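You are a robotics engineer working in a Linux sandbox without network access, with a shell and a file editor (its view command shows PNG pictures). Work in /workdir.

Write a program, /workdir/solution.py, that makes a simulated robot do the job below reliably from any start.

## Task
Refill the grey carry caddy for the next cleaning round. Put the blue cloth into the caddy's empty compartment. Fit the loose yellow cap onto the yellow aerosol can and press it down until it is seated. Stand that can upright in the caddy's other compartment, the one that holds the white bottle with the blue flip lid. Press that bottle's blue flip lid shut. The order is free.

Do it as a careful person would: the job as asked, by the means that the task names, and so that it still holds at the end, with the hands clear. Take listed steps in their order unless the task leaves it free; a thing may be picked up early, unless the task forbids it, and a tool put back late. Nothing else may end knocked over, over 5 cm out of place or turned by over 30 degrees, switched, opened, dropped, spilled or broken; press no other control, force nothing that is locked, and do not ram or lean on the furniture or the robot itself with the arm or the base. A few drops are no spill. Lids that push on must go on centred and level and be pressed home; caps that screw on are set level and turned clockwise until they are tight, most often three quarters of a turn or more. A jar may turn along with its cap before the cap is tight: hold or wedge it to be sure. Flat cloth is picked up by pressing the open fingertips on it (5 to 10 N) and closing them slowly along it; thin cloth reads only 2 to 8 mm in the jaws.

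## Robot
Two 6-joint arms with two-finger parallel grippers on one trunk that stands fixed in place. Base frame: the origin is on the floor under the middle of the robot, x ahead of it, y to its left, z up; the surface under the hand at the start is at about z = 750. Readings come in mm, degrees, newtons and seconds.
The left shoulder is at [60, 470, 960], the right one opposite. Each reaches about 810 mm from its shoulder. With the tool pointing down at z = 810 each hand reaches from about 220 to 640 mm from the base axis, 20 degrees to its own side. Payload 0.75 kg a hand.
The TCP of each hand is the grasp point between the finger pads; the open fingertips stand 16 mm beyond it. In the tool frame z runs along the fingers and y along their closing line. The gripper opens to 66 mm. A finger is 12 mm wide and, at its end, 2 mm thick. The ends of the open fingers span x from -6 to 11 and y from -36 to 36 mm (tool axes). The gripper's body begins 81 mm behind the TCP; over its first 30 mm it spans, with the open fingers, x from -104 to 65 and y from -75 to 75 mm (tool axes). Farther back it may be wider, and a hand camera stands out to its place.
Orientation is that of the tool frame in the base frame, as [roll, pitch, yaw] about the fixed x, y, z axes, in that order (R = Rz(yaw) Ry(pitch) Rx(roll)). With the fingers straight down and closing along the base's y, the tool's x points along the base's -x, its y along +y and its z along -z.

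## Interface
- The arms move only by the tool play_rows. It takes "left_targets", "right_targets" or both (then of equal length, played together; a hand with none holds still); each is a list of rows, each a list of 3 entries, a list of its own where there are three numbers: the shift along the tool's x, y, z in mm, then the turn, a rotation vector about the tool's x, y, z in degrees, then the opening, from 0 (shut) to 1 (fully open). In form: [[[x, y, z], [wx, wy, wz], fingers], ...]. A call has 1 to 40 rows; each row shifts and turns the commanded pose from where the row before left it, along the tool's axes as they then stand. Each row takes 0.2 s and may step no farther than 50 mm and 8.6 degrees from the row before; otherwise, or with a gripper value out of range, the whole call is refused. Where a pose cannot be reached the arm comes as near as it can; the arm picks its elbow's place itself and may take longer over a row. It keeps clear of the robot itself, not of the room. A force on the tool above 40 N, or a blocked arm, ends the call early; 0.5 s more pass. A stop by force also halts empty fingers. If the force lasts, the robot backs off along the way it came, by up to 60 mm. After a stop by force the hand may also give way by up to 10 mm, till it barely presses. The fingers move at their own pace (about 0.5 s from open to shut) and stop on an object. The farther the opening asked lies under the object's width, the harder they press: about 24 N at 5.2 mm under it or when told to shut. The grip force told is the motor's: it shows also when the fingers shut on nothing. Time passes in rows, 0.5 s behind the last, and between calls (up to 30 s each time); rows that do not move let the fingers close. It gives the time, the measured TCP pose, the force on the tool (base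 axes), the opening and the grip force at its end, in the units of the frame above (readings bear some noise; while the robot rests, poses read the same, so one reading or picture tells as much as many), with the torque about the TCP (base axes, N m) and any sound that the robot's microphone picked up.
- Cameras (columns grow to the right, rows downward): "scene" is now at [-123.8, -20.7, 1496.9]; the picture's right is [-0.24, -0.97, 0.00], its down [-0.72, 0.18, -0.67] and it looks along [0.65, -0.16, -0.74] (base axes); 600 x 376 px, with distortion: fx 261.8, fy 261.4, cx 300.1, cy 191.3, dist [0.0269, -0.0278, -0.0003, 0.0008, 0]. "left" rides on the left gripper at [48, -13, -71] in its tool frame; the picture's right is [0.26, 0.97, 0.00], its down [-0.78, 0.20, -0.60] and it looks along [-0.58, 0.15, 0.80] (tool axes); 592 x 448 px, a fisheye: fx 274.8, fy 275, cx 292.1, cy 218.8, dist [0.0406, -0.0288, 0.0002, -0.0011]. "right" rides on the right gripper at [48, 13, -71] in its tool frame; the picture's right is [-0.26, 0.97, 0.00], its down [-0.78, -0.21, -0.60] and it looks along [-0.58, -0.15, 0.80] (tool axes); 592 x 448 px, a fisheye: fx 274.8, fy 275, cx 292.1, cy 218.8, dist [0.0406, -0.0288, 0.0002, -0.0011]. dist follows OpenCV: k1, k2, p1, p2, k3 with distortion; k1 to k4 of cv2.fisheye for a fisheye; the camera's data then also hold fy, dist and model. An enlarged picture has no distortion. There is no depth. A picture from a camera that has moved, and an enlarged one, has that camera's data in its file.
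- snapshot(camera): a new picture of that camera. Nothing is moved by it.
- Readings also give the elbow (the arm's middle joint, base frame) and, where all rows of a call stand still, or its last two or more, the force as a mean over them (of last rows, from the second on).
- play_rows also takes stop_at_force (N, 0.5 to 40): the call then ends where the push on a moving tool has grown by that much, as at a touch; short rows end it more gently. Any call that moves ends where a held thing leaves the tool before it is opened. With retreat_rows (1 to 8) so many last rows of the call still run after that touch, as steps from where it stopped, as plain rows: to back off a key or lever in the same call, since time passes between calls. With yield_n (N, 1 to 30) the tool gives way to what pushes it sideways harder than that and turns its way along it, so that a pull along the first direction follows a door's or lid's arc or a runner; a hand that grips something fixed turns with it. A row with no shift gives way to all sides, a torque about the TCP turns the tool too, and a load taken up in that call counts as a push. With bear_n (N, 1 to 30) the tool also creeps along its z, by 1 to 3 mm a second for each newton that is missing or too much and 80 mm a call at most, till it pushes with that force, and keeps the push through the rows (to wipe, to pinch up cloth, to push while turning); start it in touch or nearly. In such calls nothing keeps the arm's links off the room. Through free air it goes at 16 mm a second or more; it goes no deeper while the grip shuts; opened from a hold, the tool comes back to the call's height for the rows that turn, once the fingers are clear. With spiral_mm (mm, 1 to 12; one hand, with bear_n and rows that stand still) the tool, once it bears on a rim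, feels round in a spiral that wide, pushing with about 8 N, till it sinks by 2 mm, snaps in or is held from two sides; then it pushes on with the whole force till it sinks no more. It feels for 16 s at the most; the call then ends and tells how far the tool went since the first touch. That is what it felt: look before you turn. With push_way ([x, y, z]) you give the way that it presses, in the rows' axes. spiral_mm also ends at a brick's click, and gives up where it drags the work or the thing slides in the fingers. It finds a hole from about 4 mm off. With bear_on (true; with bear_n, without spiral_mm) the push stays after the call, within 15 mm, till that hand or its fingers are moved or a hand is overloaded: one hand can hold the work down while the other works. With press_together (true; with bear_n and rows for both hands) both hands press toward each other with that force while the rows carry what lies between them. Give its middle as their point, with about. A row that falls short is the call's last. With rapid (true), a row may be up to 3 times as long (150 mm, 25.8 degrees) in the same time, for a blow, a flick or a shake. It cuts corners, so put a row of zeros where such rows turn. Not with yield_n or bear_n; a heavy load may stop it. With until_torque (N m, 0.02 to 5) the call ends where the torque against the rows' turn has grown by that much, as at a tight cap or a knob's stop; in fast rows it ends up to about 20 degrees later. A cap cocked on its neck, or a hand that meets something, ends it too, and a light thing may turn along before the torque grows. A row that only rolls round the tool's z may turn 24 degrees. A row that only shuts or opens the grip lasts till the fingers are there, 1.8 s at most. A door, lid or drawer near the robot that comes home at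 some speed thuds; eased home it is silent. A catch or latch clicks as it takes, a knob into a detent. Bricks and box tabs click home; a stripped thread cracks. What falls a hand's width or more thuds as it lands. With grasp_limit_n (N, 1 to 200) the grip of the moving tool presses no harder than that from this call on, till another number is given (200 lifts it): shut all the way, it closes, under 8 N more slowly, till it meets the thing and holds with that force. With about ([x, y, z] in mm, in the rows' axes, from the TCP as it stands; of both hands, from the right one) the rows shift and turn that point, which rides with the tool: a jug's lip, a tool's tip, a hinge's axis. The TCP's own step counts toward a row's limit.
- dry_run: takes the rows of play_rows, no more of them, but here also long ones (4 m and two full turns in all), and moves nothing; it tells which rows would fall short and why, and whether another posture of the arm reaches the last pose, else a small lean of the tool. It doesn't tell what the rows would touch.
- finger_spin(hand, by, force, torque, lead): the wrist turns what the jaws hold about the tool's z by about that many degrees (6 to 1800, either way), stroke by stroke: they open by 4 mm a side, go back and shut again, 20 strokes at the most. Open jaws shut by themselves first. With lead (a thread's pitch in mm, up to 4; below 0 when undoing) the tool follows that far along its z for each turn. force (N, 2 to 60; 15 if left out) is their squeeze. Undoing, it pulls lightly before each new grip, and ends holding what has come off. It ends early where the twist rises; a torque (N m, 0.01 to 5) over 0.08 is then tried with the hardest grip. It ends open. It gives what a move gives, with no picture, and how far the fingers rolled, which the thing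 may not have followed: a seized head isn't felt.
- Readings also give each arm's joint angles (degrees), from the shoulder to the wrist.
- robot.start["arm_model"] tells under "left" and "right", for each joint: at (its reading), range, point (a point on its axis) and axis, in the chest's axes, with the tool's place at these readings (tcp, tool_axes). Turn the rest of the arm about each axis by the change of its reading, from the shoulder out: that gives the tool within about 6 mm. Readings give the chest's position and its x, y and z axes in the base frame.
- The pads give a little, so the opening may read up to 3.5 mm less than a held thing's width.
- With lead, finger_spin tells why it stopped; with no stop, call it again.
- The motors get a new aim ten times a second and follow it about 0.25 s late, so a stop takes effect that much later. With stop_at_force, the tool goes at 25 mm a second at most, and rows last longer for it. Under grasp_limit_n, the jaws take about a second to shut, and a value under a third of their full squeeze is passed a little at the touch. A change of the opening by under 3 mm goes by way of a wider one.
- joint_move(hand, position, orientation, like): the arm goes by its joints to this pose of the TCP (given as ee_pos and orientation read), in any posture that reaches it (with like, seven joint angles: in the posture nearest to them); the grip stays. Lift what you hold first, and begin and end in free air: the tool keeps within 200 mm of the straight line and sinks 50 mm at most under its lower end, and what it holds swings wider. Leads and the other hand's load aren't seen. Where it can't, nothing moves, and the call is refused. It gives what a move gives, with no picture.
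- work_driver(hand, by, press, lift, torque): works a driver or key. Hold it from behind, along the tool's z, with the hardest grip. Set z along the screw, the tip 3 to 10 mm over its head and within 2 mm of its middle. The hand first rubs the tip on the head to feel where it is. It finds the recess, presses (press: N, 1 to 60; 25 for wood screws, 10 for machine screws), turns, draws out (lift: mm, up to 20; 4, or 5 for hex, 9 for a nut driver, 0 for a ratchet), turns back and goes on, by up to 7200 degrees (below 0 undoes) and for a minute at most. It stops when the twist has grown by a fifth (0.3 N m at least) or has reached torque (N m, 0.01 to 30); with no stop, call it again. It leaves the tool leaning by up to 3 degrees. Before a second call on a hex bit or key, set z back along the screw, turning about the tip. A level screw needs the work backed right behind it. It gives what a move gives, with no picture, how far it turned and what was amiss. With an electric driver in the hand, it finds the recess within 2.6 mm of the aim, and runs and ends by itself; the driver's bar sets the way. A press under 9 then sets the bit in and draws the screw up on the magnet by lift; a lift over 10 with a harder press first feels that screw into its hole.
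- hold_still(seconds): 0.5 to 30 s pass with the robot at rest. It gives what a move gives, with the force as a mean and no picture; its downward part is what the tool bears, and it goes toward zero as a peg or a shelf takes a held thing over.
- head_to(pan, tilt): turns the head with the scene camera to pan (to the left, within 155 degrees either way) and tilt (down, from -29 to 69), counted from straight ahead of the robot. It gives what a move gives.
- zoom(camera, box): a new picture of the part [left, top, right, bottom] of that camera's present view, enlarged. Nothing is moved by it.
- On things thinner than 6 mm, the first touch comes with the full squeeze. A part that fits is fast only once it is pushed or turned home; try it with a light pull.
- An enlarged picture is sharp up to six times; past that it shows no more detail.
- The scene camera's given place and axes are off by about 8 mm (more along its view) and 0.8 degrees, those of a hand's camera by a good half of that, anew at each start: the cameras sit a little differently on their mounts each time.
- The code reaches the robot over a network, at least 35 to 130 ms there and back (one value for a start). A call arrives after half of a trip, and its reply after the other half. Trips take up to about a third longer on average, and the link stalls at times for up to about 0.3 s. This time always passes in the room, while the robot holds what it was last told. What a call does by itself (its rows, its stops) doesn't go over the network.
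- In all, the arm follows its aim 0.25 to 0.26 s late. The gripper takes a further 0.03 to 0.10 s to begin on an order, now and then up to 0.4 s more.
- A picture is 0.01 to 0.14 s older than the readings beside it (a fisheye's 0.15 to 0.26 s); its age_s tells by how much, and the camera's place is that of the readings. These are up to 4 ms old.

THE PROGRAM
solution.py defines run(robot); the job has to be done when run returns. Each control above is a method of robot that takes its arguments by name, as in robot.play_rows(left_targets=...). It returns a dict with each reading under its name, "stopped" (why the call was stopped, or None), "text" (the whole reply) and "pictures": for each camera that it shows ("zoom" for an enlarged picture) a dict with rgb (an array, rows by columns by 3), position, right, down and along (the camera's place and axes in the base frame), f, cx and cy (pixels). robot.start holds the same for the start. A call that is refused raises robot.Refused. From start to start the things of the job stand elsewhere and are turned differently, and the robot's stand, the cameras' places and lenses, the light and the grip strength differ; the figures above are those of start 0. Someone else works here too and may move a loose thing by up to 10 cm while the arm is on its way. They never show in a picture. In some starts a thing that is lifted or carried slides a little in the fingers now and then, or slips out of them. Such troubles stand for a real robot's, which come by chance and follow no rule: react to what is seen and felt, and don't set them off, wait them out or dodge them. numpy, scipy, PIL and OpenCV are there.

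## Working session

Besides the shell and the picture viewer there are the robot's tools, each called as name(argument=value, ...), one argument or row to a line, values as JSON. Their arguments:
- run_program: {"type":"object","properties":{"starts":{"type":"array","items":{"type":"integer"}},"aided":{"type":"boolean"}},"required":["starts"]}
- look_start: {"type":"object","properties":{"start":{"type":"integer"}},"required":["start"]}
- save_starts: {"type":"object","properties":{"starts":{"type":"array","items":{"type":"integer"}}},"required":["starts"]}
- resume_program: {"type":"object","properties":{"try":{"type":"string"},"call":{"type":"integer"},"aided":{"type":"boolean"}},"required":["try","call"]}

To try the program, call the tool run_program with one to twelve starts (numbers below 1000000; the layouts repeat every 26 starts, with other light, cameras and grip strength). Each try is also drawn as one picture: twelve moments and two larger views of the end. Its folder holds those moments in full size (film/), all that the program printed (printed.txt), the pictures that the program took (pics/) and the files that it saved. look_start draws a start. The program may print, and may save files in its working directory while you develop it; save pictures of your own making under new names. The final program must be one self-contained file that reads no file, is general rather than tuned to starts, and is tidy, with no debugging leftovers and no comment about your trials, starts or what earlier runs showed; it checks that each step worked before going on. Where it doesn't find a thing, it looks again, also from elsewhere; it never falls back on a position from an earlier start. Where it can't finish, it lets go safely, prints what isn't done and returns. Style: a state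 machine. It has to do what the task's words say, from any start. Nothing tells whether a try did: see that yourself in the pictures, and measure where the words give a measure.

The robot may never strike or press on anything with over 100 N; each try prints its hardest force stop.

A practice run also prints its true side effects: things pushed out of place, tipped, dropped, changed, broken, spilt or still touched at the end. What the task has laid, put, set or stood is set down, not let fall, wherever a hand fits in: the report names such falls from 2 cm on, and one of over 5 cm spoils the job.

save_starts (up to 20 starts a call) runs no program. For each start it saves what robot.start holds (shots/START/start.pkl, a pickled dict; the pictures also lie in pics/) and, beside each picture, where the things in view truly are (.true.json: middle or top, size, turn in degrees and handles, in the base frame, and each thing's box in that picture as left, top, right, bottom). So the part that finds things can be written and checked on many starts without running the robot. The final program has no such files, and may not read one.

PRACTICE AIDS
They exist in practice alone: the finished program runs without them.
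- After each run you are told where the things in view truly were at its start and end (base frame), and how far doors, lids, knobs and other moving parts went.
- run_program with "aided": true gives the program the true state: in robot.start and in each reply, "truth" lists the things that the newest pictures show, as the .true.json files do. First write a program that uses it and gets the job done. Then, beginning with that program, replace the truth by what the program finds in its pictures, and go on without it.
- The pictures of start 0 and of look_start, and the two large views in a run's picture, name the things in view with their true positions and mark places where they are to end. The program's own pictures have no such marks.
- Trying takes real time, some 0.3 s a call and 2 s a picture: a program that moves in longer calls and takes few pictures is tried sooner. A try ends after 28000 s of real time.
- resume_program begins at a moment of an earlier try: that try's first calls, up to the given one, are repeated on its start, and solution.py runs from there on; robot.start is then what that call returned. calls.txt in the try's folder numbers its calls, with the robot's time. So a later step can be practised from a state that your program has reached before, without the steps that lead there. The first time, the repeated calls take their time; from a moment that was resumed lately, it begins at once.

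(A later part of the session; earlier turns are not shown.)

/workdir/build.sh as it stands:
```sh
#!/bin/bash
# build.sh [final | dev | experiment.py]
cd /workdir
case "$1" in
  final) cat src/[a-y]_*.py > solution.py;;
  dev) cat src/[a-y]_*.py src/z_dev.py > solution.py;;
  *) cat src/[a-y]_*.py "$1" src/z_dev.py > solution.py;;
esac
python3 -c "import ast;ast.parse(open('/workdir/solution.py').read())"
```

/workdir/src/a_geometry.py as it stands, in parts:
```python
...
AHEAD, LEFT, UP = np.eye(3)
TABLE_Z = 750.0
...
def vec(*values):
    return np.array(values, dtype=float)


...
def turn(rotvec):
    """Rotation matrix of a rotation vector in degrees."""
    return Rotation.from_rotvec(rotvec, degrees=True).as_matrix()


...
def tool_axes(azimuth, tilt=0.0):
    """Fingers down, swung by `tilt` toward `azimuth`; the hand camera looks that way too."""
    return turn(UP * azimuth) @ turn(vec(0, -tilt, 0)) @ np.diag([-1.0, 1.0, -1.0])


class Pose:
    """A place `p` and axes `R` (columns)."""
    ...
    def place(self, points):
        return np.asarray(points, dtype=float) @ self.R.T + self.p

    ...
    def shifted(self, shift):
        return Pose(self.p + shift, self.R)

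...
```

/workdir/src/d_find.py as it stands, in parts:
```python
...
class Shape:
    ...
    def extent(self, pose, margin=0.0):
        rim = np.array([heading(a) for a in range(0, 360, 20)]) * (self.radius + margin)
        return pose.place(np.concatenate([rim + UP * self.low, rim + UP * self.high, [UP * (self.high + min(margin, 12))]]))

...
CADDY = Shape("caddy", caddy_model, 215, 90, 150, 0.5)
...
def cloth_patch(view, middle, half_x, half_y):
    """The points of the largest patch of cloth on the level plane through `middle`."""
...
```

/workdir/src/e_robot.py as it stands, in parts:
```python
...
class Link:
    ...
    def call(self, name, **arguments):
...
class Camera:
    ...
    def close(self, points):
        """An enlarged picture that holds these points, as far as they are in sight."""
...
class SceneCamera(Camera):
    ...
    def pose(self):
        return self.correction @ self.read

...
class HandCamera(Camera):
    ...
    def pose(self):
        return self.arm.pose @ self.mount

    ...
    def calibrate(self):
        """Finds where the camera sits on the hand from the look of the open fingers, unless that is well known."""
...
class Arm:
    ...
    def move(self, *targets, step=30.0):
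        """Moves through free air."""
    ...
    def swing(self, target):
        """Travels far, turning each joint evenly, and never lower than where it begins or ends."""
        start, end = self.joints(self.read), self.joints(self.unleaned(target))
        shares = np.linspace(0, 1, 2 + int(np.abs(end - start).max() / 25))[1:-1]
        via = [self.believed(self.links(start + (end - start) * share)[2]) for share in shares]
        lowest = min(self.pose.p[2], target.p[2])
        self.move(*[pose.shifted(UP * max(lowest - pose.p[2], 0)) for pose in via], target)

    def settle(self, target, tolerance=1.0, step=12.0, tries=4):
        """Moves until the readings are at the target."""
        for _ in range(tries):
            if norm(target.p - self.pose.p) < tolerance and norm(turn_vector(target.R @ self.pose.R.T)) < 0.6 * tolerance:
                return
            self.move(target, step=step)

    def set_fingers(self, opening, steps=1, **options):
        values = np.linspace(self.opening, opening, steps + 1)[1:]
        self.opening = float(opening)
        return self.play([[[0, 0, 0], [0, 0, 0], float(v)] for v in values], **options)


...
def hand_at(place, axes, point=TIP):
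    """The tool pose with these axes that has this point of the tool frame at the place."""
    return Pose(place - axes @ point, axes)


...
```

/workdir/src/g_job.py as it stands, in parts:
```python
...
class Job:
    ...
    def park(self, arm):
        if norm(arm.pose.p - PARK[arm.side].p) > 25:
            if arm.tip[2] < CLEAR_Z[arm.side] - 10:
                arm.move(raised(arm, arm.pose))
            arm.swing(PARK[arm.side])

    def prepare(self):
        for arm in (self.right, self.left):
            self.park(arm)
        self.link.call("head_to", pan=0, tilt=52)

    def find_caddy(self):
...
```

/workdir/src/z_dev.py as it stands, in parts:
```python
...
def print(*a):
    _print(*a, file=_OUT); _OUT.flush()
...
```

View /workdir/start0/pics/000_scene.png

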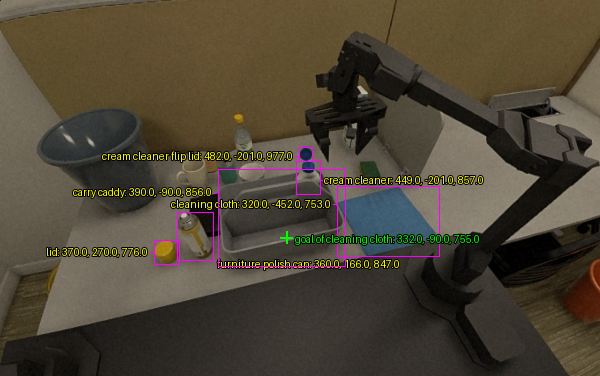

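```bash
cd /workdir && ls . runs tools view && cat tools/dev.py tools/fits.py tools/mont.py && ls runs/011* && ls runs/011*/film | head -30
```

```text
.:
build.sh
exp1.py
exp2.py
exp3.py
exp4.py
pics
runs
shots
solution.py
src
start0
tools
view

runs:
003_start0
004_start0
005_start0
006_start3
007_start3
007_start7
008_start11
008_start3
008_start7
009_start3
010_start12
010_start14
010_start18
010_start21
010_start22
010_start25
010_start4
010_start8
011_start3

tools:
dev.py
fits.py
lib0.py
meas1.py
mont.py
servo.py
sumup.py
t1.py
t10.py
t2.py
t3.py
t4.py
t5.py
t6.py
t7.py
t8.py
t9.py
truecam.py
unwrap.py

view:
a.png
b.png
m0.png
m1.png
m2.png
mount.pkl
p.png
import pickle,sys,json,glob,time
sys.path.insert(0,'/workdir/tools')
from mont import mont
for f in sorted(glob.glob('/workdir/src/[a-y]_*.py')): exec(compile(open(f).read(),f,'exec'))
np.set_printoptions(suppress=True,linewidth=200,precision=2)
def draw(view,items,gain=1.3,reach=1.5):
    im=np.ascontiguousarray(np.clip(view.rgb*gain,0,255).astype(np.uint8))
    im[view.usable==0]=im[view.usable==0]//2+np.array([40,0,0],np.uint8)
    for model,pose in items:
        eye=pose.local(view.pose.p); o=Outline(eye,model(eye))
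        off,st,seen,px=find_edges(view,pose,o,reach)
        for (u,v),a,s,k,p in zip(view.project(pose.place(o.points)),off,st,seen,px):
            ok=abs(a)<max(.7,1.6*p) and s>.096
            if abs(u)<5000 and abs(v)<5000: cv2.circle(im,(int(u*16),int(v*16)),24,(0,255,0) if ok and k else (255,0,0) if k else (0,100,255),-1,cv2.LINE_AA,4)
    return im
def search(view,model,pose,radius,step,width):
    g=level_grid(radius,step); s=outline_scores(view,model,pose,g,width); return pose.shifted(g[np.argmax(s)]),s.max()
def toolpose(r,h): return Pose(r[h+'_ee_pos'],Rotation.from_euler('xyz',r[h+'_orientation'],degrees=True).as_matrix())
def bundle(groups,shape,sig,reaches=(4,3,2,1.5,1,1),psig=(20,20,20,5,5,5),verbose=True):
    """groups: list of dict(views, pose (world->group frame, fitted), items(shape)->[(model,localpose)])"""
    names=list(shape); th=np.array([shape[k] for k in names],float); th0=th.copy(); S=np.array([sig[k] for k in names])
    G=len(groups); n=len(th)
    for reach in reaches:
        J=[];O=[];W=[];N=[]
        for gi,g in enumerate(groups):
            for v in g['views']:
                for k,(model,lp) in enumerate(g['items'](dict(zip(names,th)),v)):
                    pose=g['pose']@lp; eye=pose.local(v.pose.p); o=Outline(eye,model(eye))
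                    off,st,seen,px=find_edges(v,pose,o,reach)
                    P=pose.place(o.points); A=o.across@pose.R.T
                    j=np.zeros((len(P),n+6*G)); j[:,n+6*gi:n+6*gi+6]=np.hstack([A,np.radians(np.cross(P-g['pose'].p,A))])
                    for a in range(n):
                        for d in (1e-3,-1e-3):
                            t2=th.copy(); t2[a]+=d
                            m2,lp2=g['items'](dict(zip(names,t2)),v)[k]; p2=g['pose']@lp2; o2=Outline(p2.local(v.pose.p),m2(p2.local(v.pose.p)))
                            if len(o2.points)==len(P): j[:,a]=np.sum((p2.place(o2.points)-P)*A,1)/d; break
                    J.append(j);O.append(off);W.append(np.clip(st/.12-.3,0,1)*seen);N.append(np.maximum(.8*px,.1))
        J,O,W,N=map(np.concatenate,(J,O,W,N))
        K=np.r_[1/S**2,np.tile(1/np.array(psig)**2,G)]; dr=np.r_[th-th0,np.zeros(6*G)]; mv=np.zeros(n+6*G)
        for wd in (1.2,.9,.7,.5,.5):
            e=(O-J@mv)/np.maximum(wd*reach,2.5*N); w=W*np.maximum(1-e*e,0)**2/N**2
            H=(J.T*w)@J+np.diag(K); mv=np.linalg.solve(H,(J.T*w)@O-K*dr)
        th+=mv[:n]
        for gi,g in enumerate(groups):
            m=mv[n+6*gi:n+6*gi+6]; g['pose']=Pose(g['pose'].p+m[:3],turn(m[3:])@g['pose'].R)
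    if verbose: print({k:'%.3f+-%.2f'%(a,b) for k,a,b in zip(names,th,np.sqrt(np.diag(np.linalg.inv(H))))},'inl',np.mean(np.abs(O-J@mv)[W>0]<2*N[W>0]).round(2))
    return dict(zip(names,th))
MOUNT={h:Pose(vec(48,12.7*s,-71.2),pickle.load(open('/workdir/view/mount.pkl','rb'))[h][1]) for h,s in(('left',-1),('right',1))}
def calib(h,pics,gap=66):
    vs=[View(p) for p in pics]
    for v in vs: v.pose=MOUNT[h]
    g=np.array([(x,y,z) for x in range(-12,13) for y in range(-9,10) for z in range(-14,15,2)],float)
    sc=outline_scores(vs[0],fingers_model(gap),Pose((0,0,0)),g,1.)
    f=refine(vs,fingers_model(gap),Pose(g[np.argmax(sc)]),(6,6,6,.4,.4,.4),reaches=(3,2,1,1,.6),prior=Pose((0,0,0)))
    return f.pose.inverse()@MOUNT[h]
def handview(l,mount):
    h=l['cam']; v=View(l['pic']); v.tool=v.pose@MOUNT[h].inverse(); v.pose=v.tool@mount; v.blind=finger_shadows(mount,l['r'][h+'_finger_gap']); return v
def withq(q,f):
    def m(eye):
        globals().update(q); return f(eye)
    return m
def start(s):
    d=pickle.load(open(f'/workdir/shots/{s}/start.pkl','rb')); T={}
    for c in ['scene','left','right']:
        for t in json.load(open(f'/workdir/shots/{s}/pics/000_{c}.true.json'))['things']:
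            if t['name']=='lid' and t['size'][0]<50: continue
            T[t['name']]=t
    cad=vec(*T['carry caddy']['centre'][:2],750)
    return d,dict(caddy=cad,cap=cad+[-20,360,0],can=vec(*T['furniture polish can']['centre'][:2],750),cloth=vec(*T['cleaning cloth']['centre']),collar=vec(*T['cream cleaner']['centre'][:2],959.3))
_FITS={}
def logged(run,i):
    if run not in _FITS: _FITS[run]=pickle.load(open(sorted(glob.glob('/workdir/runs/%s*'%run))[-1]+'/fits.pkl','rb'))
    f=_FITS[run][i]; vs=[]
    for v in f['views']:
        w=View.__new__(View); w.lens=Lens.__new__(Lens); w.lens.__dict__.update(v['view']['lens']); w.rgb=v['view']['rgb'].astype(np.float32); w.blind=v['view']['blind']; w.pose=Pose(*v['pose'])
        w.usable=np.ones(w.rgb.shape[:2],np.uint8)
        if w.lens.model=='fisheye':
            r,c=np.indices(w.usable.shape); w.usable[np.hypot(c-w.lens.centre[0],r-w.lens.centre[1])>1.09*w.lens.focal[0]]=0
        vs.append(w)
    return vs,Pose(*f['start']),Pose(*f['fit'])
def unpack(d):
    w=View.__new__(View); w.__dict__.update(d); w.lens=Lens.__new__(Lens); w.lens.__dict__.update(d['lens']); w.pose=Pose(*d['pose']); w.rgb=d['rgb'].astype(np.float32); return w
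import sys,pickle,glob,cv2,numpy as np
sys.path.insert(0,'/workdir/tools')
from mont import mont
d=sorted(glob.glob('/workdir/runs/%s*'%sys.argv[1]))[-1]; L=pickle.load(open(d+'/fits.pkl','rb')); ims=[];lab=[]
for i in map(int,sys.argv[2:]):
    f=L[i]
    for v in f['views'][-1:]:
        im=np.ascontiguousarray(np.clip(v['view']['rgb']*1.3,0,255).astype(np.uint8))
        for (u,w),ok,k in zip(v['uv'],v['ok'],v['seen']):
            if abs(u)<5000 and abs(w)<5000: cv2.circle(im,(int(u*16),int(w*16)),26,(0,255,0) if ok and k else (255,0,0) if k else (0,100,255),-1,cv2.LINE_AA,4)
        ims.append(im); lab.append('%d %s %.2f'%(i,f['name'],f['support']))
mont(ims,'/workdir/view/a.png',4,400,lab)
import sys
from PIL import Image, ImageDraw
import os
def mont(files,out,cols=3,w=600,labels=None):
    ims=[Image.open(f).convert('RGB') if isinstance(f,str) else Image.fromarray(f) for f in files]
    ims=[i.resize((w,int(i.height*w/i.width))) if i.width!=w else i for i in ims]
    rows=[ims[i:i+cols] for i in range(0,len(ims),cols)]
    H=sum(max(i.height for i in r) for r in rows)
    W=Image.new('RGB',(w*min(cols,len(ims)),H)); y=0;k=0
    d=ImageDraw.Draw(W)
    for r in rows:
        for j,i in enumerate(r):
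            W.paste(i,(j*w,y))
            t=labels[k] if labels else (os.path.basename(files[k]) if isinstance(files[k],str) else str(k))
            d.text((j*w+3,y+3),str(t),fill=(255,0,255));k+=1
        y+=max(i.height for i in r)
    W.save(out)
if __name__=='__main__':
    mont(sys.argv[4:],sys.argv[1],int(sys.argv[2]),int(sys.argv[3]))
calls.txt
film
film.png
fits.pkl
log.txt
pics
printed.txt
solution.py
00_0s.png
01_6s.png
02_16s.png
03_28s.png
04_38s.png
05_50s.png
06_67s.png
07_80s.png
08_91s.png
09_102s.png
10_115s.png
11_129s.png
```

```bash
cd /workdir && cat > exp5.py <<'EOF'

def run(robot):
    J = Job(robot)
    J.prepare(); J.find_caddy()
    arm = J.right
    whole = J.scene.whole()
    patch = cloth_patch(whole, vec(380, -430, TABLE_Z + 3), 260, 300)
    mid = patch.mean(axis=0); print('cloth', mid, len(patch) * 9, 'caddy', J.caddy.p)
    def shot():
        p = arm.pose.p
        J.scene.close(np.array([p + vec(x, y, z) for x in (-130, 130) for y in (-150, 150) for z in (max(-220, 750 - p[2]), 30)]))
        J.link.call('snapshot', camera='left')
    J.left.swing(Pose((330, 330, 1010), tool_axes(-90, 25)))
    AZ = 90
    axes = tool_axes(AZ)
    arm.swing(hand_at(mid + UP * 270, axes))
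    arm.camera.calibrate()
    arm.settle(hand_at(mid + UP * 25, axes), 2.5, 25)
    arm.camera.whole()
    arm.set_fingers(1.0, 2, bear_n=7)
    print('tip', arm.tip)
    arm.camera.whole()
    arm.set_fingers(0.0, 12, bear_n=7)
    print('tip', arm.tip, arm.gap)
    arm.camera.whole(); shot()
    for dz in (60, 60, 60, 60):
        arm.move(arm.pose.shifted(UP * dz), step=15); shot()
    arm.camera.whole()
    arm.move(arm.pose.shifted(UP * 90), step=15)
    over = lambda z, x=-64: hand_at(J.caddy.place((x, 0, z)), tool_axes(AZ))
    arm.settle(over(330), 3, 25); shot(); arm.camera.whole()
    for z in (280, 240):
        arm.settle(over(z), 3, 15); shot()
    lean = turn(LEFT * -15) @ tool_axes(AZ)
    for z in (200, 160, 120, 80, 55):
        arm.settle(hand_at(J.caddy.place((-68, 0, z)), lean), 3, 12); shot()
    arm.camera.whole()
    arm.set_fingers(0.6, 3); shot()
    arm.move(arm.pose.shifted(-arm.pose.axis * 120), step=12); shot(); arm.camera.whole()
    J.park(arm)
    J.scene.close(CADDY.extent(J.caddy, 20))
EOF
./build.sh exp5.py
```

```text
(no output)
```

run_program(
  starts=[0],
)

```text
start 0: the program ran to its end; ended at 61 s after 72 calls; force stops 0; side effects: none; picture: runs/012_start0/film.png
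truly, at the start (base frame, mm): cleaning cloth middle [320.0, -452.0, 753.0], its own corners [[183.0, -332.0, 753.0], [200.0, -588.0, 753.0], [457.0, -572.0, 754.0], [440.0, -315.0, 755.0]], 100% lying open; caddy top [332.0, -90.0, 755.0], turned -90.0 degrees; furniture polish can middle [360.0, 166.0, 847.0], turned 116.0 degrees; cream cleaner flip lid middle [482.0, -201.0, 977.0], turned to 120.0 degrees (shut 0.0, open 150.0); cream cleaner middle [449.0, -201.0, 857.0], turned -90.0 degrees; carry caddy middle [390.0, -90.0, 856.0], turned -90.0 degrees; lid middle [370.0, 270.0, 776.0], turned -90.0 degrees
truly, at the end (base frame, mm): cleaning cloth middle [320.0, -452.0, 753.0], its own corners [[183.0, -333.0, 753.0], [199.0, -588.0, 753.0], [458.0, -572.0, 754.0], [441.0, -315.0, 755.0]], 100% lying open; caddy top [322.0, -90.0, 755.0], turned -88.0 degrees; furniture polish can middle [360.0, 166.0, 847.0], turned 116.0 degrees; cream cleaner flip lid middle [477.0, -197.0, 977.0], turned to 120.0 degrees (shut 0.0, open 150.0); lid middle [370.0, 270.0, 776.0], turned -90.0 degrees; spare bin bag middle [496.0, 129.0, 760.0]; grey bin middle [680.0, 420.0, 891.0], turned -90.0 degrees; mug middle [670.0, 190.0, 797.0], turned 110.0 degrees
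truly, parts that move: cream cleaner flip lid turns from 0 (shut) to 150 (open) degrees: 120 at the start, 120 to 120 on the way, 120 at the end; spray bottle trigger turns from 0 (shut) to 20 (open) degrees: -0 at the start, -0 to -0 on the way, -0 at the end
```

```bash
cd /workdir && cat runs/012_start0/log.txt; ls runs/012_start0/pics | grep png | tr '\n' ' '
```

```text
   #1 3s r12 [248.9, -499.7, 1150.3] [179   0 180] F [10  0  8] g 66.0  
   #2 4s l3 [280.6, 500.0, 1130.3] [-180    0 -180] F [12  1 10] g 66.0  
      fit0 wide caddy [387.9 -77.5 743.1] tilt [ 0.1 -0.1  0.6] sup 0.72 vis 1.00 moved [0. 0. 0.]
      fit1 close caddy [387.8 -78.  743. ] tilt [ 0.4 -0.5  0.7] sup 0.81 vis 1.00 moved [-0.  -0.5 -0.1]
cloth [ 335.  -443.7  753. ] 61965 caddy [387.8 -78.  750. ]
   #7 11s l17 [329.9, 331.2, 1009.5] [180  24  90] F [1 2 7] g 66.0  
   #8 14s r16 [335.2, -440.8, 1037.3] [180   0 -90] F [ 2 -1  8] g 66.0  
      fit2 calib fingers [ 6.   2.6 -4. ] tilt [ 0.1  0.1 -0.3] sup 0.71 vis 0.91 moved [ 0.   0.6 -0. ]
   #11 18s r11 [332.2, -435.5, 794.1] [-180    0  -90] F [4 1 6] g 66.0  
   #12 18s r2 [332.9, -441.1, 793.6] [-180    0  -90] F [-12   1   3] g 66.0  
   #14 20s r2 [333.3, -441.3, 789.1] [180   0 -90] F [-9 -1  5] g 66.0 {'bear_n': 7} 
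tip [ 334.4 -444.3  773.1]
   #16 23s r12 [337.4, -441.0, 768.6] [-180    0  -90] F [-12  -1  15] g 0.0 {'bear_n': 7} 
tip [ 338.7 -444.   752.6] 0.0
   #20 24s r5 [333.6, -441.7, 821.3] [179   0 -90] F [ -3   0 -12] g 0.0  
   #23 26s r5 [333.4, -442.0, 881.0] [179   0 -90] F [ -2   0 -11] g 0.0  
   #26 28s r5 [332.9, -441.9, 940.8] [179   0 -90] F [  0  -1 -11] g 0.0  
   #29 30s r5 [331.7, -441.7, 1000.9] [179   0 -90] F [  0  -1 -10] g 0.0  
   #33 32s r8 [330.6, -441.8, 1092.0] [179   0 -90] F [-12   0 -10] g 0.0  
   #34 36s r16 [325.1, -75.9, 1093.1] [180   0 -90] F [ -6 -12  -6] g 0.0  
   #35 36s r2 [323.8, -73.7, 1090.9] [180   0 -90] F [17 25 13] g 0.0  
   #36 38s r2 [321.6, -76.3, 1098.4] [-180    0  -90] F [ 8 13  3] g 0.0  
   #40 39s r5 [323.7, -75.5, 1044.6] [-180    0  -90] F [16 22  9] g 0.0  
   #43 41s r4 [322.7, -75.0, 1007.1] [180   0 -90] F [13 21  6] g 0.0  
   #46 42s r6 [313.7, -76.7, 964.9] [-165    0  -90] F [10 18  3] g 0.0  
   #49 44s r5 [314.1, -74.4, 929.9] [-165    1  -90] F [1 4 7] g 0.0  
   #50 45s r2 [313.8, -76.6, 923.2] [-165    0  -90] F [ -9 -16  -2] g 0.0  
   #53 47s r5 [315.8, -75.2, 886.9] [-165    0  -90] F [1 4 6] g 0.0  
   #56 48s r5 [314.0, -76.0, 845.3] [-165    0  -90] F [2 4 6] g 0.0  
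   #59 50s r4 [314.4, -76.1, 819.4] [-165    0  -90] F [2 5 6] g 0.0  
   #63 52s r3 [316.6, -77.8, 818.1] [-165    0  -90] F [2 3 4] g 39.5  
   #66 55s r12 [286.1, -77.3, 930.7] [-165   -1  -91] F [ -1  -2 -10] g 39.8  
   #70 57s r5 [285.9, -78.1, 1046.4] [-165   -1  -91] F [ 0 -2 -9] g 39.8  
   #71 61s r20 [246.5, -499.0, 1152.4] [-180    2 -180] F [11  0 10] g 39.8  
000_left.png 000_right.png 000_scene.png 005_scene.png 006_zoom.png 007_scene.png 011_right.png 012_zoom.png 015_right.png 018_right.png 020_right.png 021_zoom.png 022_left.png 024_zoom.png 025_left.png 028_zoom.png 029_left.png 031_zoom.png 032_left.png 034_zoom.png 035_left.png 036_right.png 043_zoom.png 044_left.png 045_right.png 047_zoom.png 048_left.png 051_zoom.png 052_left.png 054_zoom.png 055_left.png 058_zoom.png 059_left.png 062_zoom.png 063_left.png 065_zoom.png 066_left.png 068_zoom.png 069_left.png 070_right.png 073_zoom.png 074_left.png 076_zoom.png 077_left.png 078_right.png 082_zoom.png 
```

View /workdir/runs/012_start0/film.png

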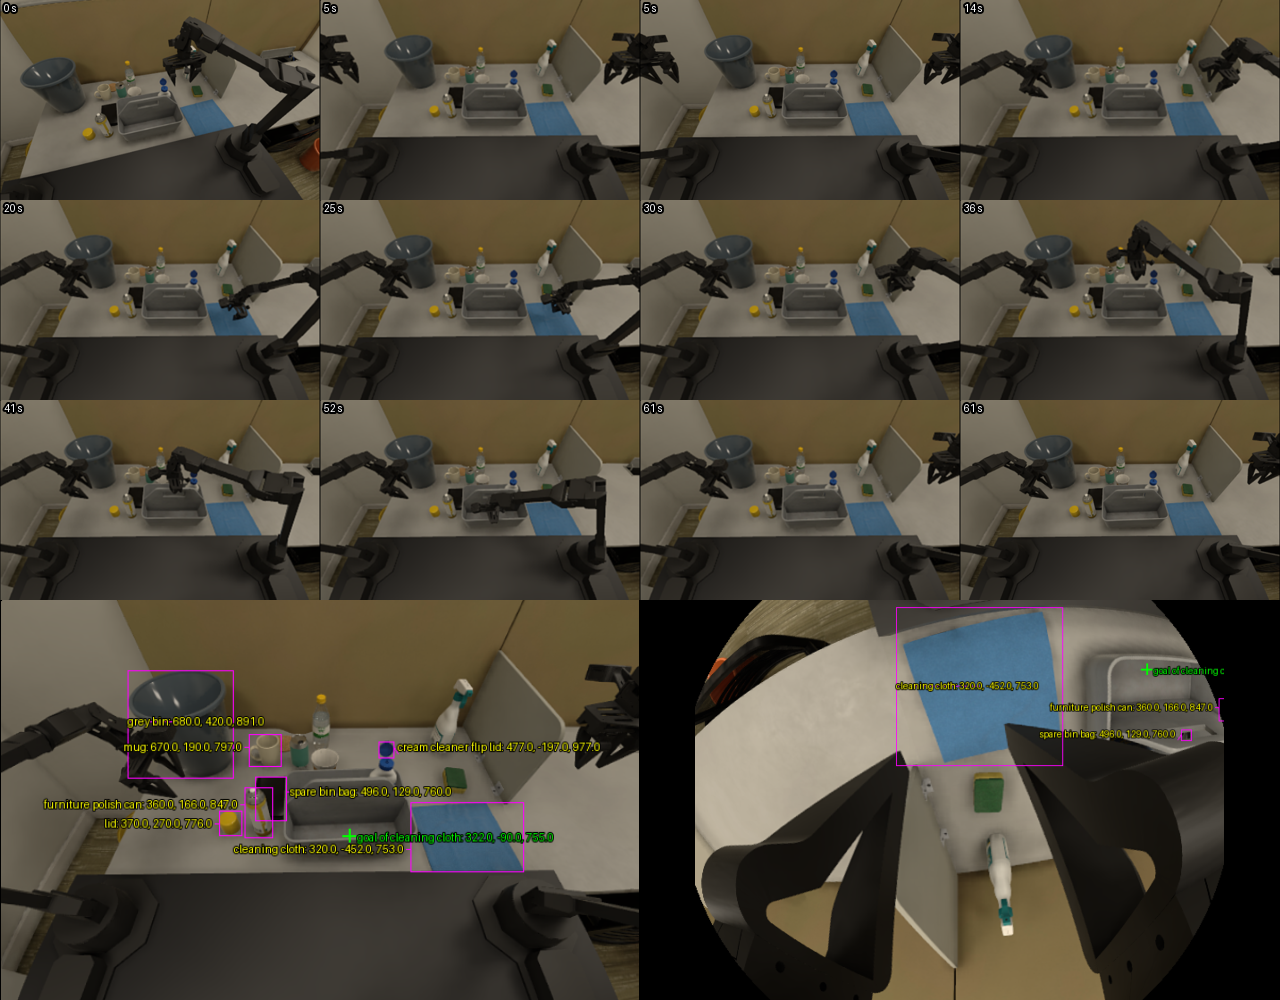

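```bash
cd /workdir/runs/012_start0/pics && python3 ../../../tools/mont.py ../../../view/a.png 3 560 059_left.png 063_left.png 066_left.png 069_left.png 074_left.png 077_left.png 068_zoom.png 070_right.png 018_right.png && grep -n "" ../calls.txt | sed -n 14,20p
```

```text
14:14 19.6 s play_rows
15:15 19.6 s snapshot
16:16 22.8 s play_rows
17:17 22.8 s snapshot
18:18 22.9 s zoom
19:19 23.0 s snapshot
20:20 24.5 s play_rows
```

View /workdir/view/a.png

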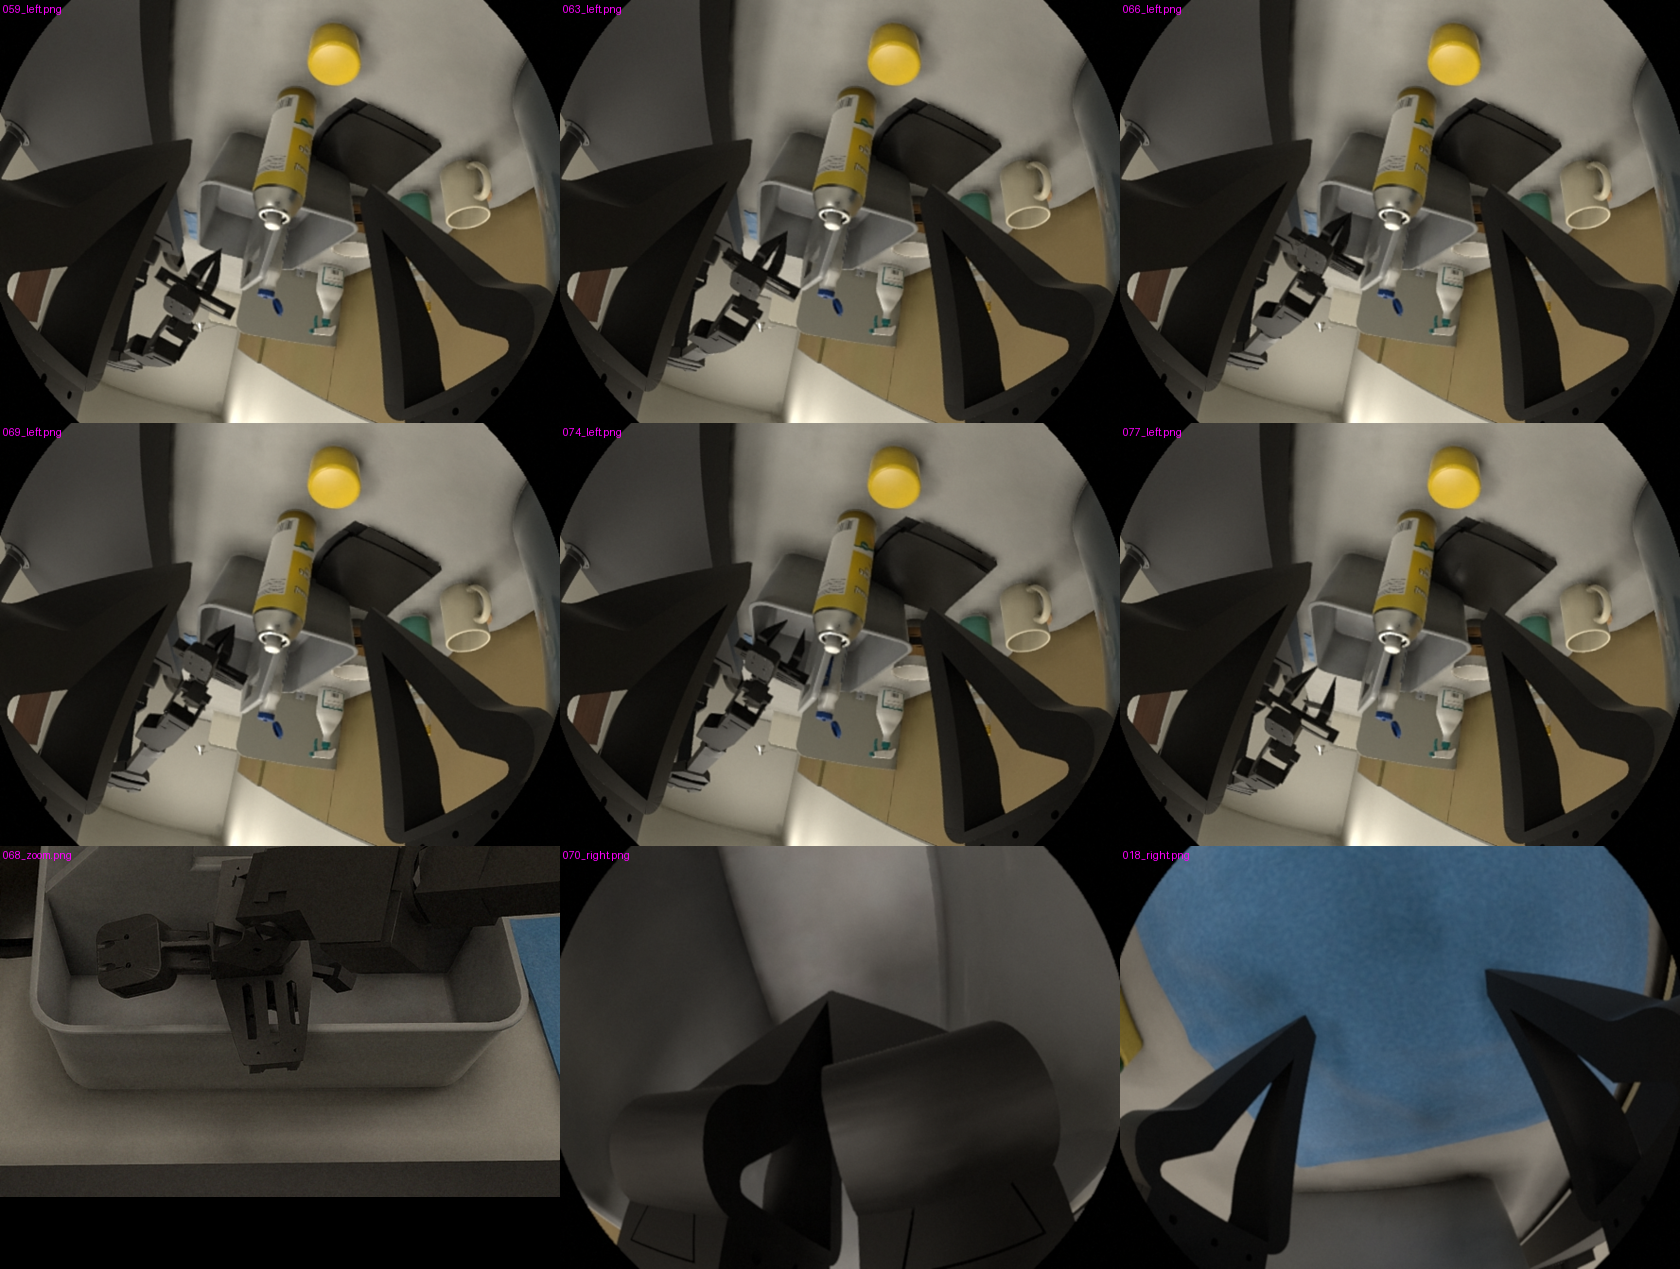

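```bash
cd /workdir && cat > exp5.py <<'EOF'

def run(robot):
    J = Job(robot)
    J.prepare(); J.find_caddy()
    arm = J.right
    whole = J.scene.whole()
    patch = cloth_patch(whole, vec(380, -430, TABLE_Z + 3), 260, 300)
    mid = patch.mean(axis=0); print('cloth', mid, len(patch) * 9, 'caddy', J.caddy.p)
    def shot():
        p = arm.pose.p
        box = np.array([p + vec(x, y, z) for x in (-130, 130) for y in (-150, 150) for z in (max(-220, 750 - p[2]), 30)])
        J.scene.close(box)
        J.left.camera.close(box)
    J.left.swing(Pose((300, 330, 1030), tool_axes(-90, 35)))
    AZ = 90
    axes = tool_axes(AZ)
    arm.swing(hand_at(mid + UP * 270, axes))
    arm.camera.calibrate()
    arm.settle(hand_at(mid + UP * 20, axes), 2.5, 25)
    for i in range(3):
        arm.set_fingers(1.0, 8, bear_n=7)
        print('tip', arm.tip)
    arm.camera.whole()
    arm.set_fingers(0.0, 14, bear_n=7)
    print('tip', arm.tip, arm.gap)
    arm.camera.whole(); shot()
    for dz in (60, 60, 60, 60):
        arm.move(arm.pose.shifted(UP * dz), step=15); shot()
    arm.camera.whole()
    arm.move(arm.pose.shifted(UP * 90), step=15)
    over = lambda z, x=-64: hand_at(J.caddy.place((x, 0, z)), tool_axes(AZ))
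    arm.settle(over(330), 3, 25); shot(); arm.camera.whole()
    AZ = 180
    arm.settle(over(330), 3, 25); shot(); arm.camera.whole()
    lean = tool_axes(180, -12)
    for z in (280, 240, 200, 160, 120, 80, 45):
        arm.settle(hand_at(J.caddy.place((-66, 0, z)), lean), 3, 12); shot()
    arm.camera.whole()
    arm.set_fingers(0.6, 3); shot()
    arm.move(arm.pose.shifted(-arm.pose.axis * 120), step=12); shot(); arm.camera.whole()
    J.park(arm)
    J.scene.close(CADDY.extent(J.caddy, 20))
EOF
./build.sh exp5.py
```

```text
(no output)
```

run_program(
  starts=[0],
  aided=true,
)

```text
start 0: the program ran to its end; ended at 83 s after 76 calls; force stops 0; side effects: none; picture: runs/013_start0/film.png
truly, at the start (base frame, mm): cleaning cloth middle [320.0, -452.0, 753.0], its own corners [[183.0, -332.0, 753.0], [200.0, -588.0, 753.0], [457.0, -572.0, 754.0], [440.0, -315.0, 755.0]], 100% lying open; caddy top [332.0, -90.0, 755.0], turned -90.0 degrees; furniture polish can middle [360.0, 166.0, 847.0], turned 116.0 degrees; cream cleaner flip lid middle [482.0, -201.0, 977.0], turned to 120.0 degrees (shut 0.0, open 150.0); cream cleaner middle [449.0, -201.0, 857.0], turned -90.0 degrees; carry caddy middle [390.0, -90.0, 856.0], turned -90.0 degrees; lid middle [370.0, 270.0, 776.0], turned -90.0 degrees
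truly, at the end (base frame, mm): cleaning cloth middle [332.0, -88.0, 782.0], its own corners [[299.0, -80.0, 757.0], [381.0, -106.0, 759.0], [370.0, -48.0, 760.0], [301.0, -28.0, 758.0]], 20% lying open; caddy top [332.0, -90.0, 755.0], turned -90.0 degrees; furniture polish can middle [360.0, 166.0, 847.0], turned 116.0 degrees; cream cleaner flip lid middle [482.0, -201.0, 977.0], turned to 120.0 degrees (shut 0.0, open 150.0); lid middle [370.0, 270.0, 776.0], turned -90.0 degrees; spare bin bag middle [509.0, 125.0, 758.0]; grey bin middle [680.0, 420.0, 891.0], turned -90.0 degrees
truly, parts that move: cream cleaner flip lid turns from 0 (shut) to 150 (open) degrees: 120 at the start, 120 to 120 on the way, 120 at the end; spray bottle trigger turns from 0 (shut) to 20 (open) degrees: -0 at the start, -0 to -0 on the way, -0 at the end
```

```bash
cd /workdir && cat runs/013_start0/log.txt; cd runs/013_start0/pics; L=$(ls *zoom.png | tail -n +3); echo $L; python3 ../../../tools/mont.py ../../../view/a.png 6 300 $L
```

```text
   #1 3s r12 [248.9, -499.7, 1150.3] [179   0 180] F [10  0  8] g 66.0  
   #2 4s l3 [280.6, 500.0, 1130.3] [-180    0 -180] F [12  1 10] g 66.0  
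      fit0 wide caddy [387.9 -77.5 743.1] tilt [ 0.1 -0.1  0.6] sup 0.72 vis 1.00 moved [0. 0. 0.]
      fit1 close caddy [387.8 -78.  743. ] tilt [ 0.4 -0.5  0.7] sup 0.81 vis 1.00 moved [-0.  -0.5 -0.1]
cloth [ 335.  -443.7  753. ] 61965 caddy [387.8 -78.  750. ]
   #7 11s l18 [299.9, 330.5, 1028.2] [180  34  90] F [0 0 7] g 66.0  
   #8 15s r16 [335.7, -441.3, 1036.9] [180   0 -90] F [ 2 -1  8] g 66.0  
      fit2 calib fingers [ 6.   2.6 -4. ] tilt [ 0.1  0.1 -0.3] sup 0.71 vis 0.91 moved [-0.   0.6 -0. ]
   #11 18s r11 [332.5, -434.6, 789.4] [180   0 -90] F [4 0 6] g 66.0  
   #12 19s r2 [332.4, -440.9, 788.3] [180   0 -90] F [6 2 4] g 66.0  
   #13 21s r8 [334.1, -441.0, 770.8] [-180    0  -90] F [4 1 8] g 66.0 {'bear_n': 7} 
tip [ 335.4 -443.9  754.8]
   #14 23s r8 [335.2, -441.0, 768.7] [-179    0  -90] F [ 2  2 14] g 65.8 {'bear_n': 7} 
tip [ 336.6 -443.9  752.7]
   #15 25s r8 [335.1, -441.0, 768.7] [-179    0  -90] F [ 2  1 14] g 65.8 {'bear_n': 7} 
tip [ 336.5 -443.9  752.7]
   #17 35s r14 [334.9, -441.1, 768.8] [-179    0  -90] F [ 3  1 15] g 7.8 {'bear_n': 7} 
tip [ 336.3 -444.   752.8] 7.8
   #21 37s r5 [329.4, -441.7, 821.3] [179   0 -90] F [ -2  -1 -11] g 6.8  
   #24 38s r5 [328.6, -441.8, 881.8] [179   0 -90] F [ -1   1 -11] g 6.8  
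   #27 40s r5 [328.8, -442.0, 941.6] [179   0 -90] F [ -1   0 -11] g 6.8  
   #30 42s r5 [328.5, -441.7, 1001.5] [179   0 -90] F [ -1   0 -10] g 6.8  
   #34 44s r7 [327.9, -442.3, 1091.7] [179   0 -90] F [-12   0 -11] g 6.8  
   #35 48s r16 [324.7, -75.1, 1094.2] [180   0 -90] F [-16 -24 -16] g 6.8  
   #39 51s r15 [322.7, -76.9, 1091.6] [180   0   0] F [16 24 13] g 6.5  
   #40 52s r2 [320.3, -80.7, 1096.0] [180   0   0] F [16 24 14] g 6.5  
   #44 54s r6 [314.3, -80.8, 1046.2] [-180  -12    0] F [12 20  8] g 6.5  
   #47 56s r5 [315.6, -80.2, 1008.8] [-180  -12    0] F [2 1 6] g 6.5  
   #48 57s r2 [315.9, -79.4, 1004.2] [180 -12   0] F [-1 -3  3] g 6.5  
   #51 59s r5 [314.8, -79.0, 967.1] [-180  -12    0] F [2 3 6] g 6.5  
   #54 60s r5 [315.6, -81.5, 924.6] [-180  -12    0] F [1 3 6] g 6.5  
   #57 62s r5 [314.2, -79.4, 884.9] [180 -12   0] F [2 3 6] g 6.5  
   #60 64s r5 [314.8, -79.3, 844.6] [180 -12   0] F [0 2 6] g 6.2  
   #63 65s r4 [316.2, -80.7, 810.3] [-180  -12    0] F [1 0 4] g 6.2  
   #67 72s r3 [316.0, -81.4, 808.2] [180 -12   0] F [3 5 5] g 39.5  
   #70 74s r11 [290.8, -82.3, 921.4] [179 -12   1] F [ 0 -3 -9] g 39.5  
   #74 76s r6 [290.8, -81.9, 1046.0] [179 -12   1] F [ -1  -2 -10] g 39.5  
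   #75 83s r31 [246.6, -498.8, 1152.5] [-179    1  179] F [11  0  9] g 39.5  
023_zoom.png 024_zoom.png 026_zoom.png 027_zoom.png 029_zoom.png 030_zoom.png 033_zoom.png 034_zoom.png 036_zoom.png 037_zoom.png 042_zoom.png 043_zoom.png 047_zoom.png 048_zoom.png 052_zoom.png 053_zoom.png 056_zoom.png 057_zoom.png 059_zoom.png 060_zoom.png 063_zoom.png 064_zoom.png 066_zoom.png 067_zoom.png 069_zoom.png 070_zoom.png 072_zoom.png 073_zoom.png 077_zoom.png 078_zoom.png 080_zoom.png 081_zoom.png 086_zoom.png
```

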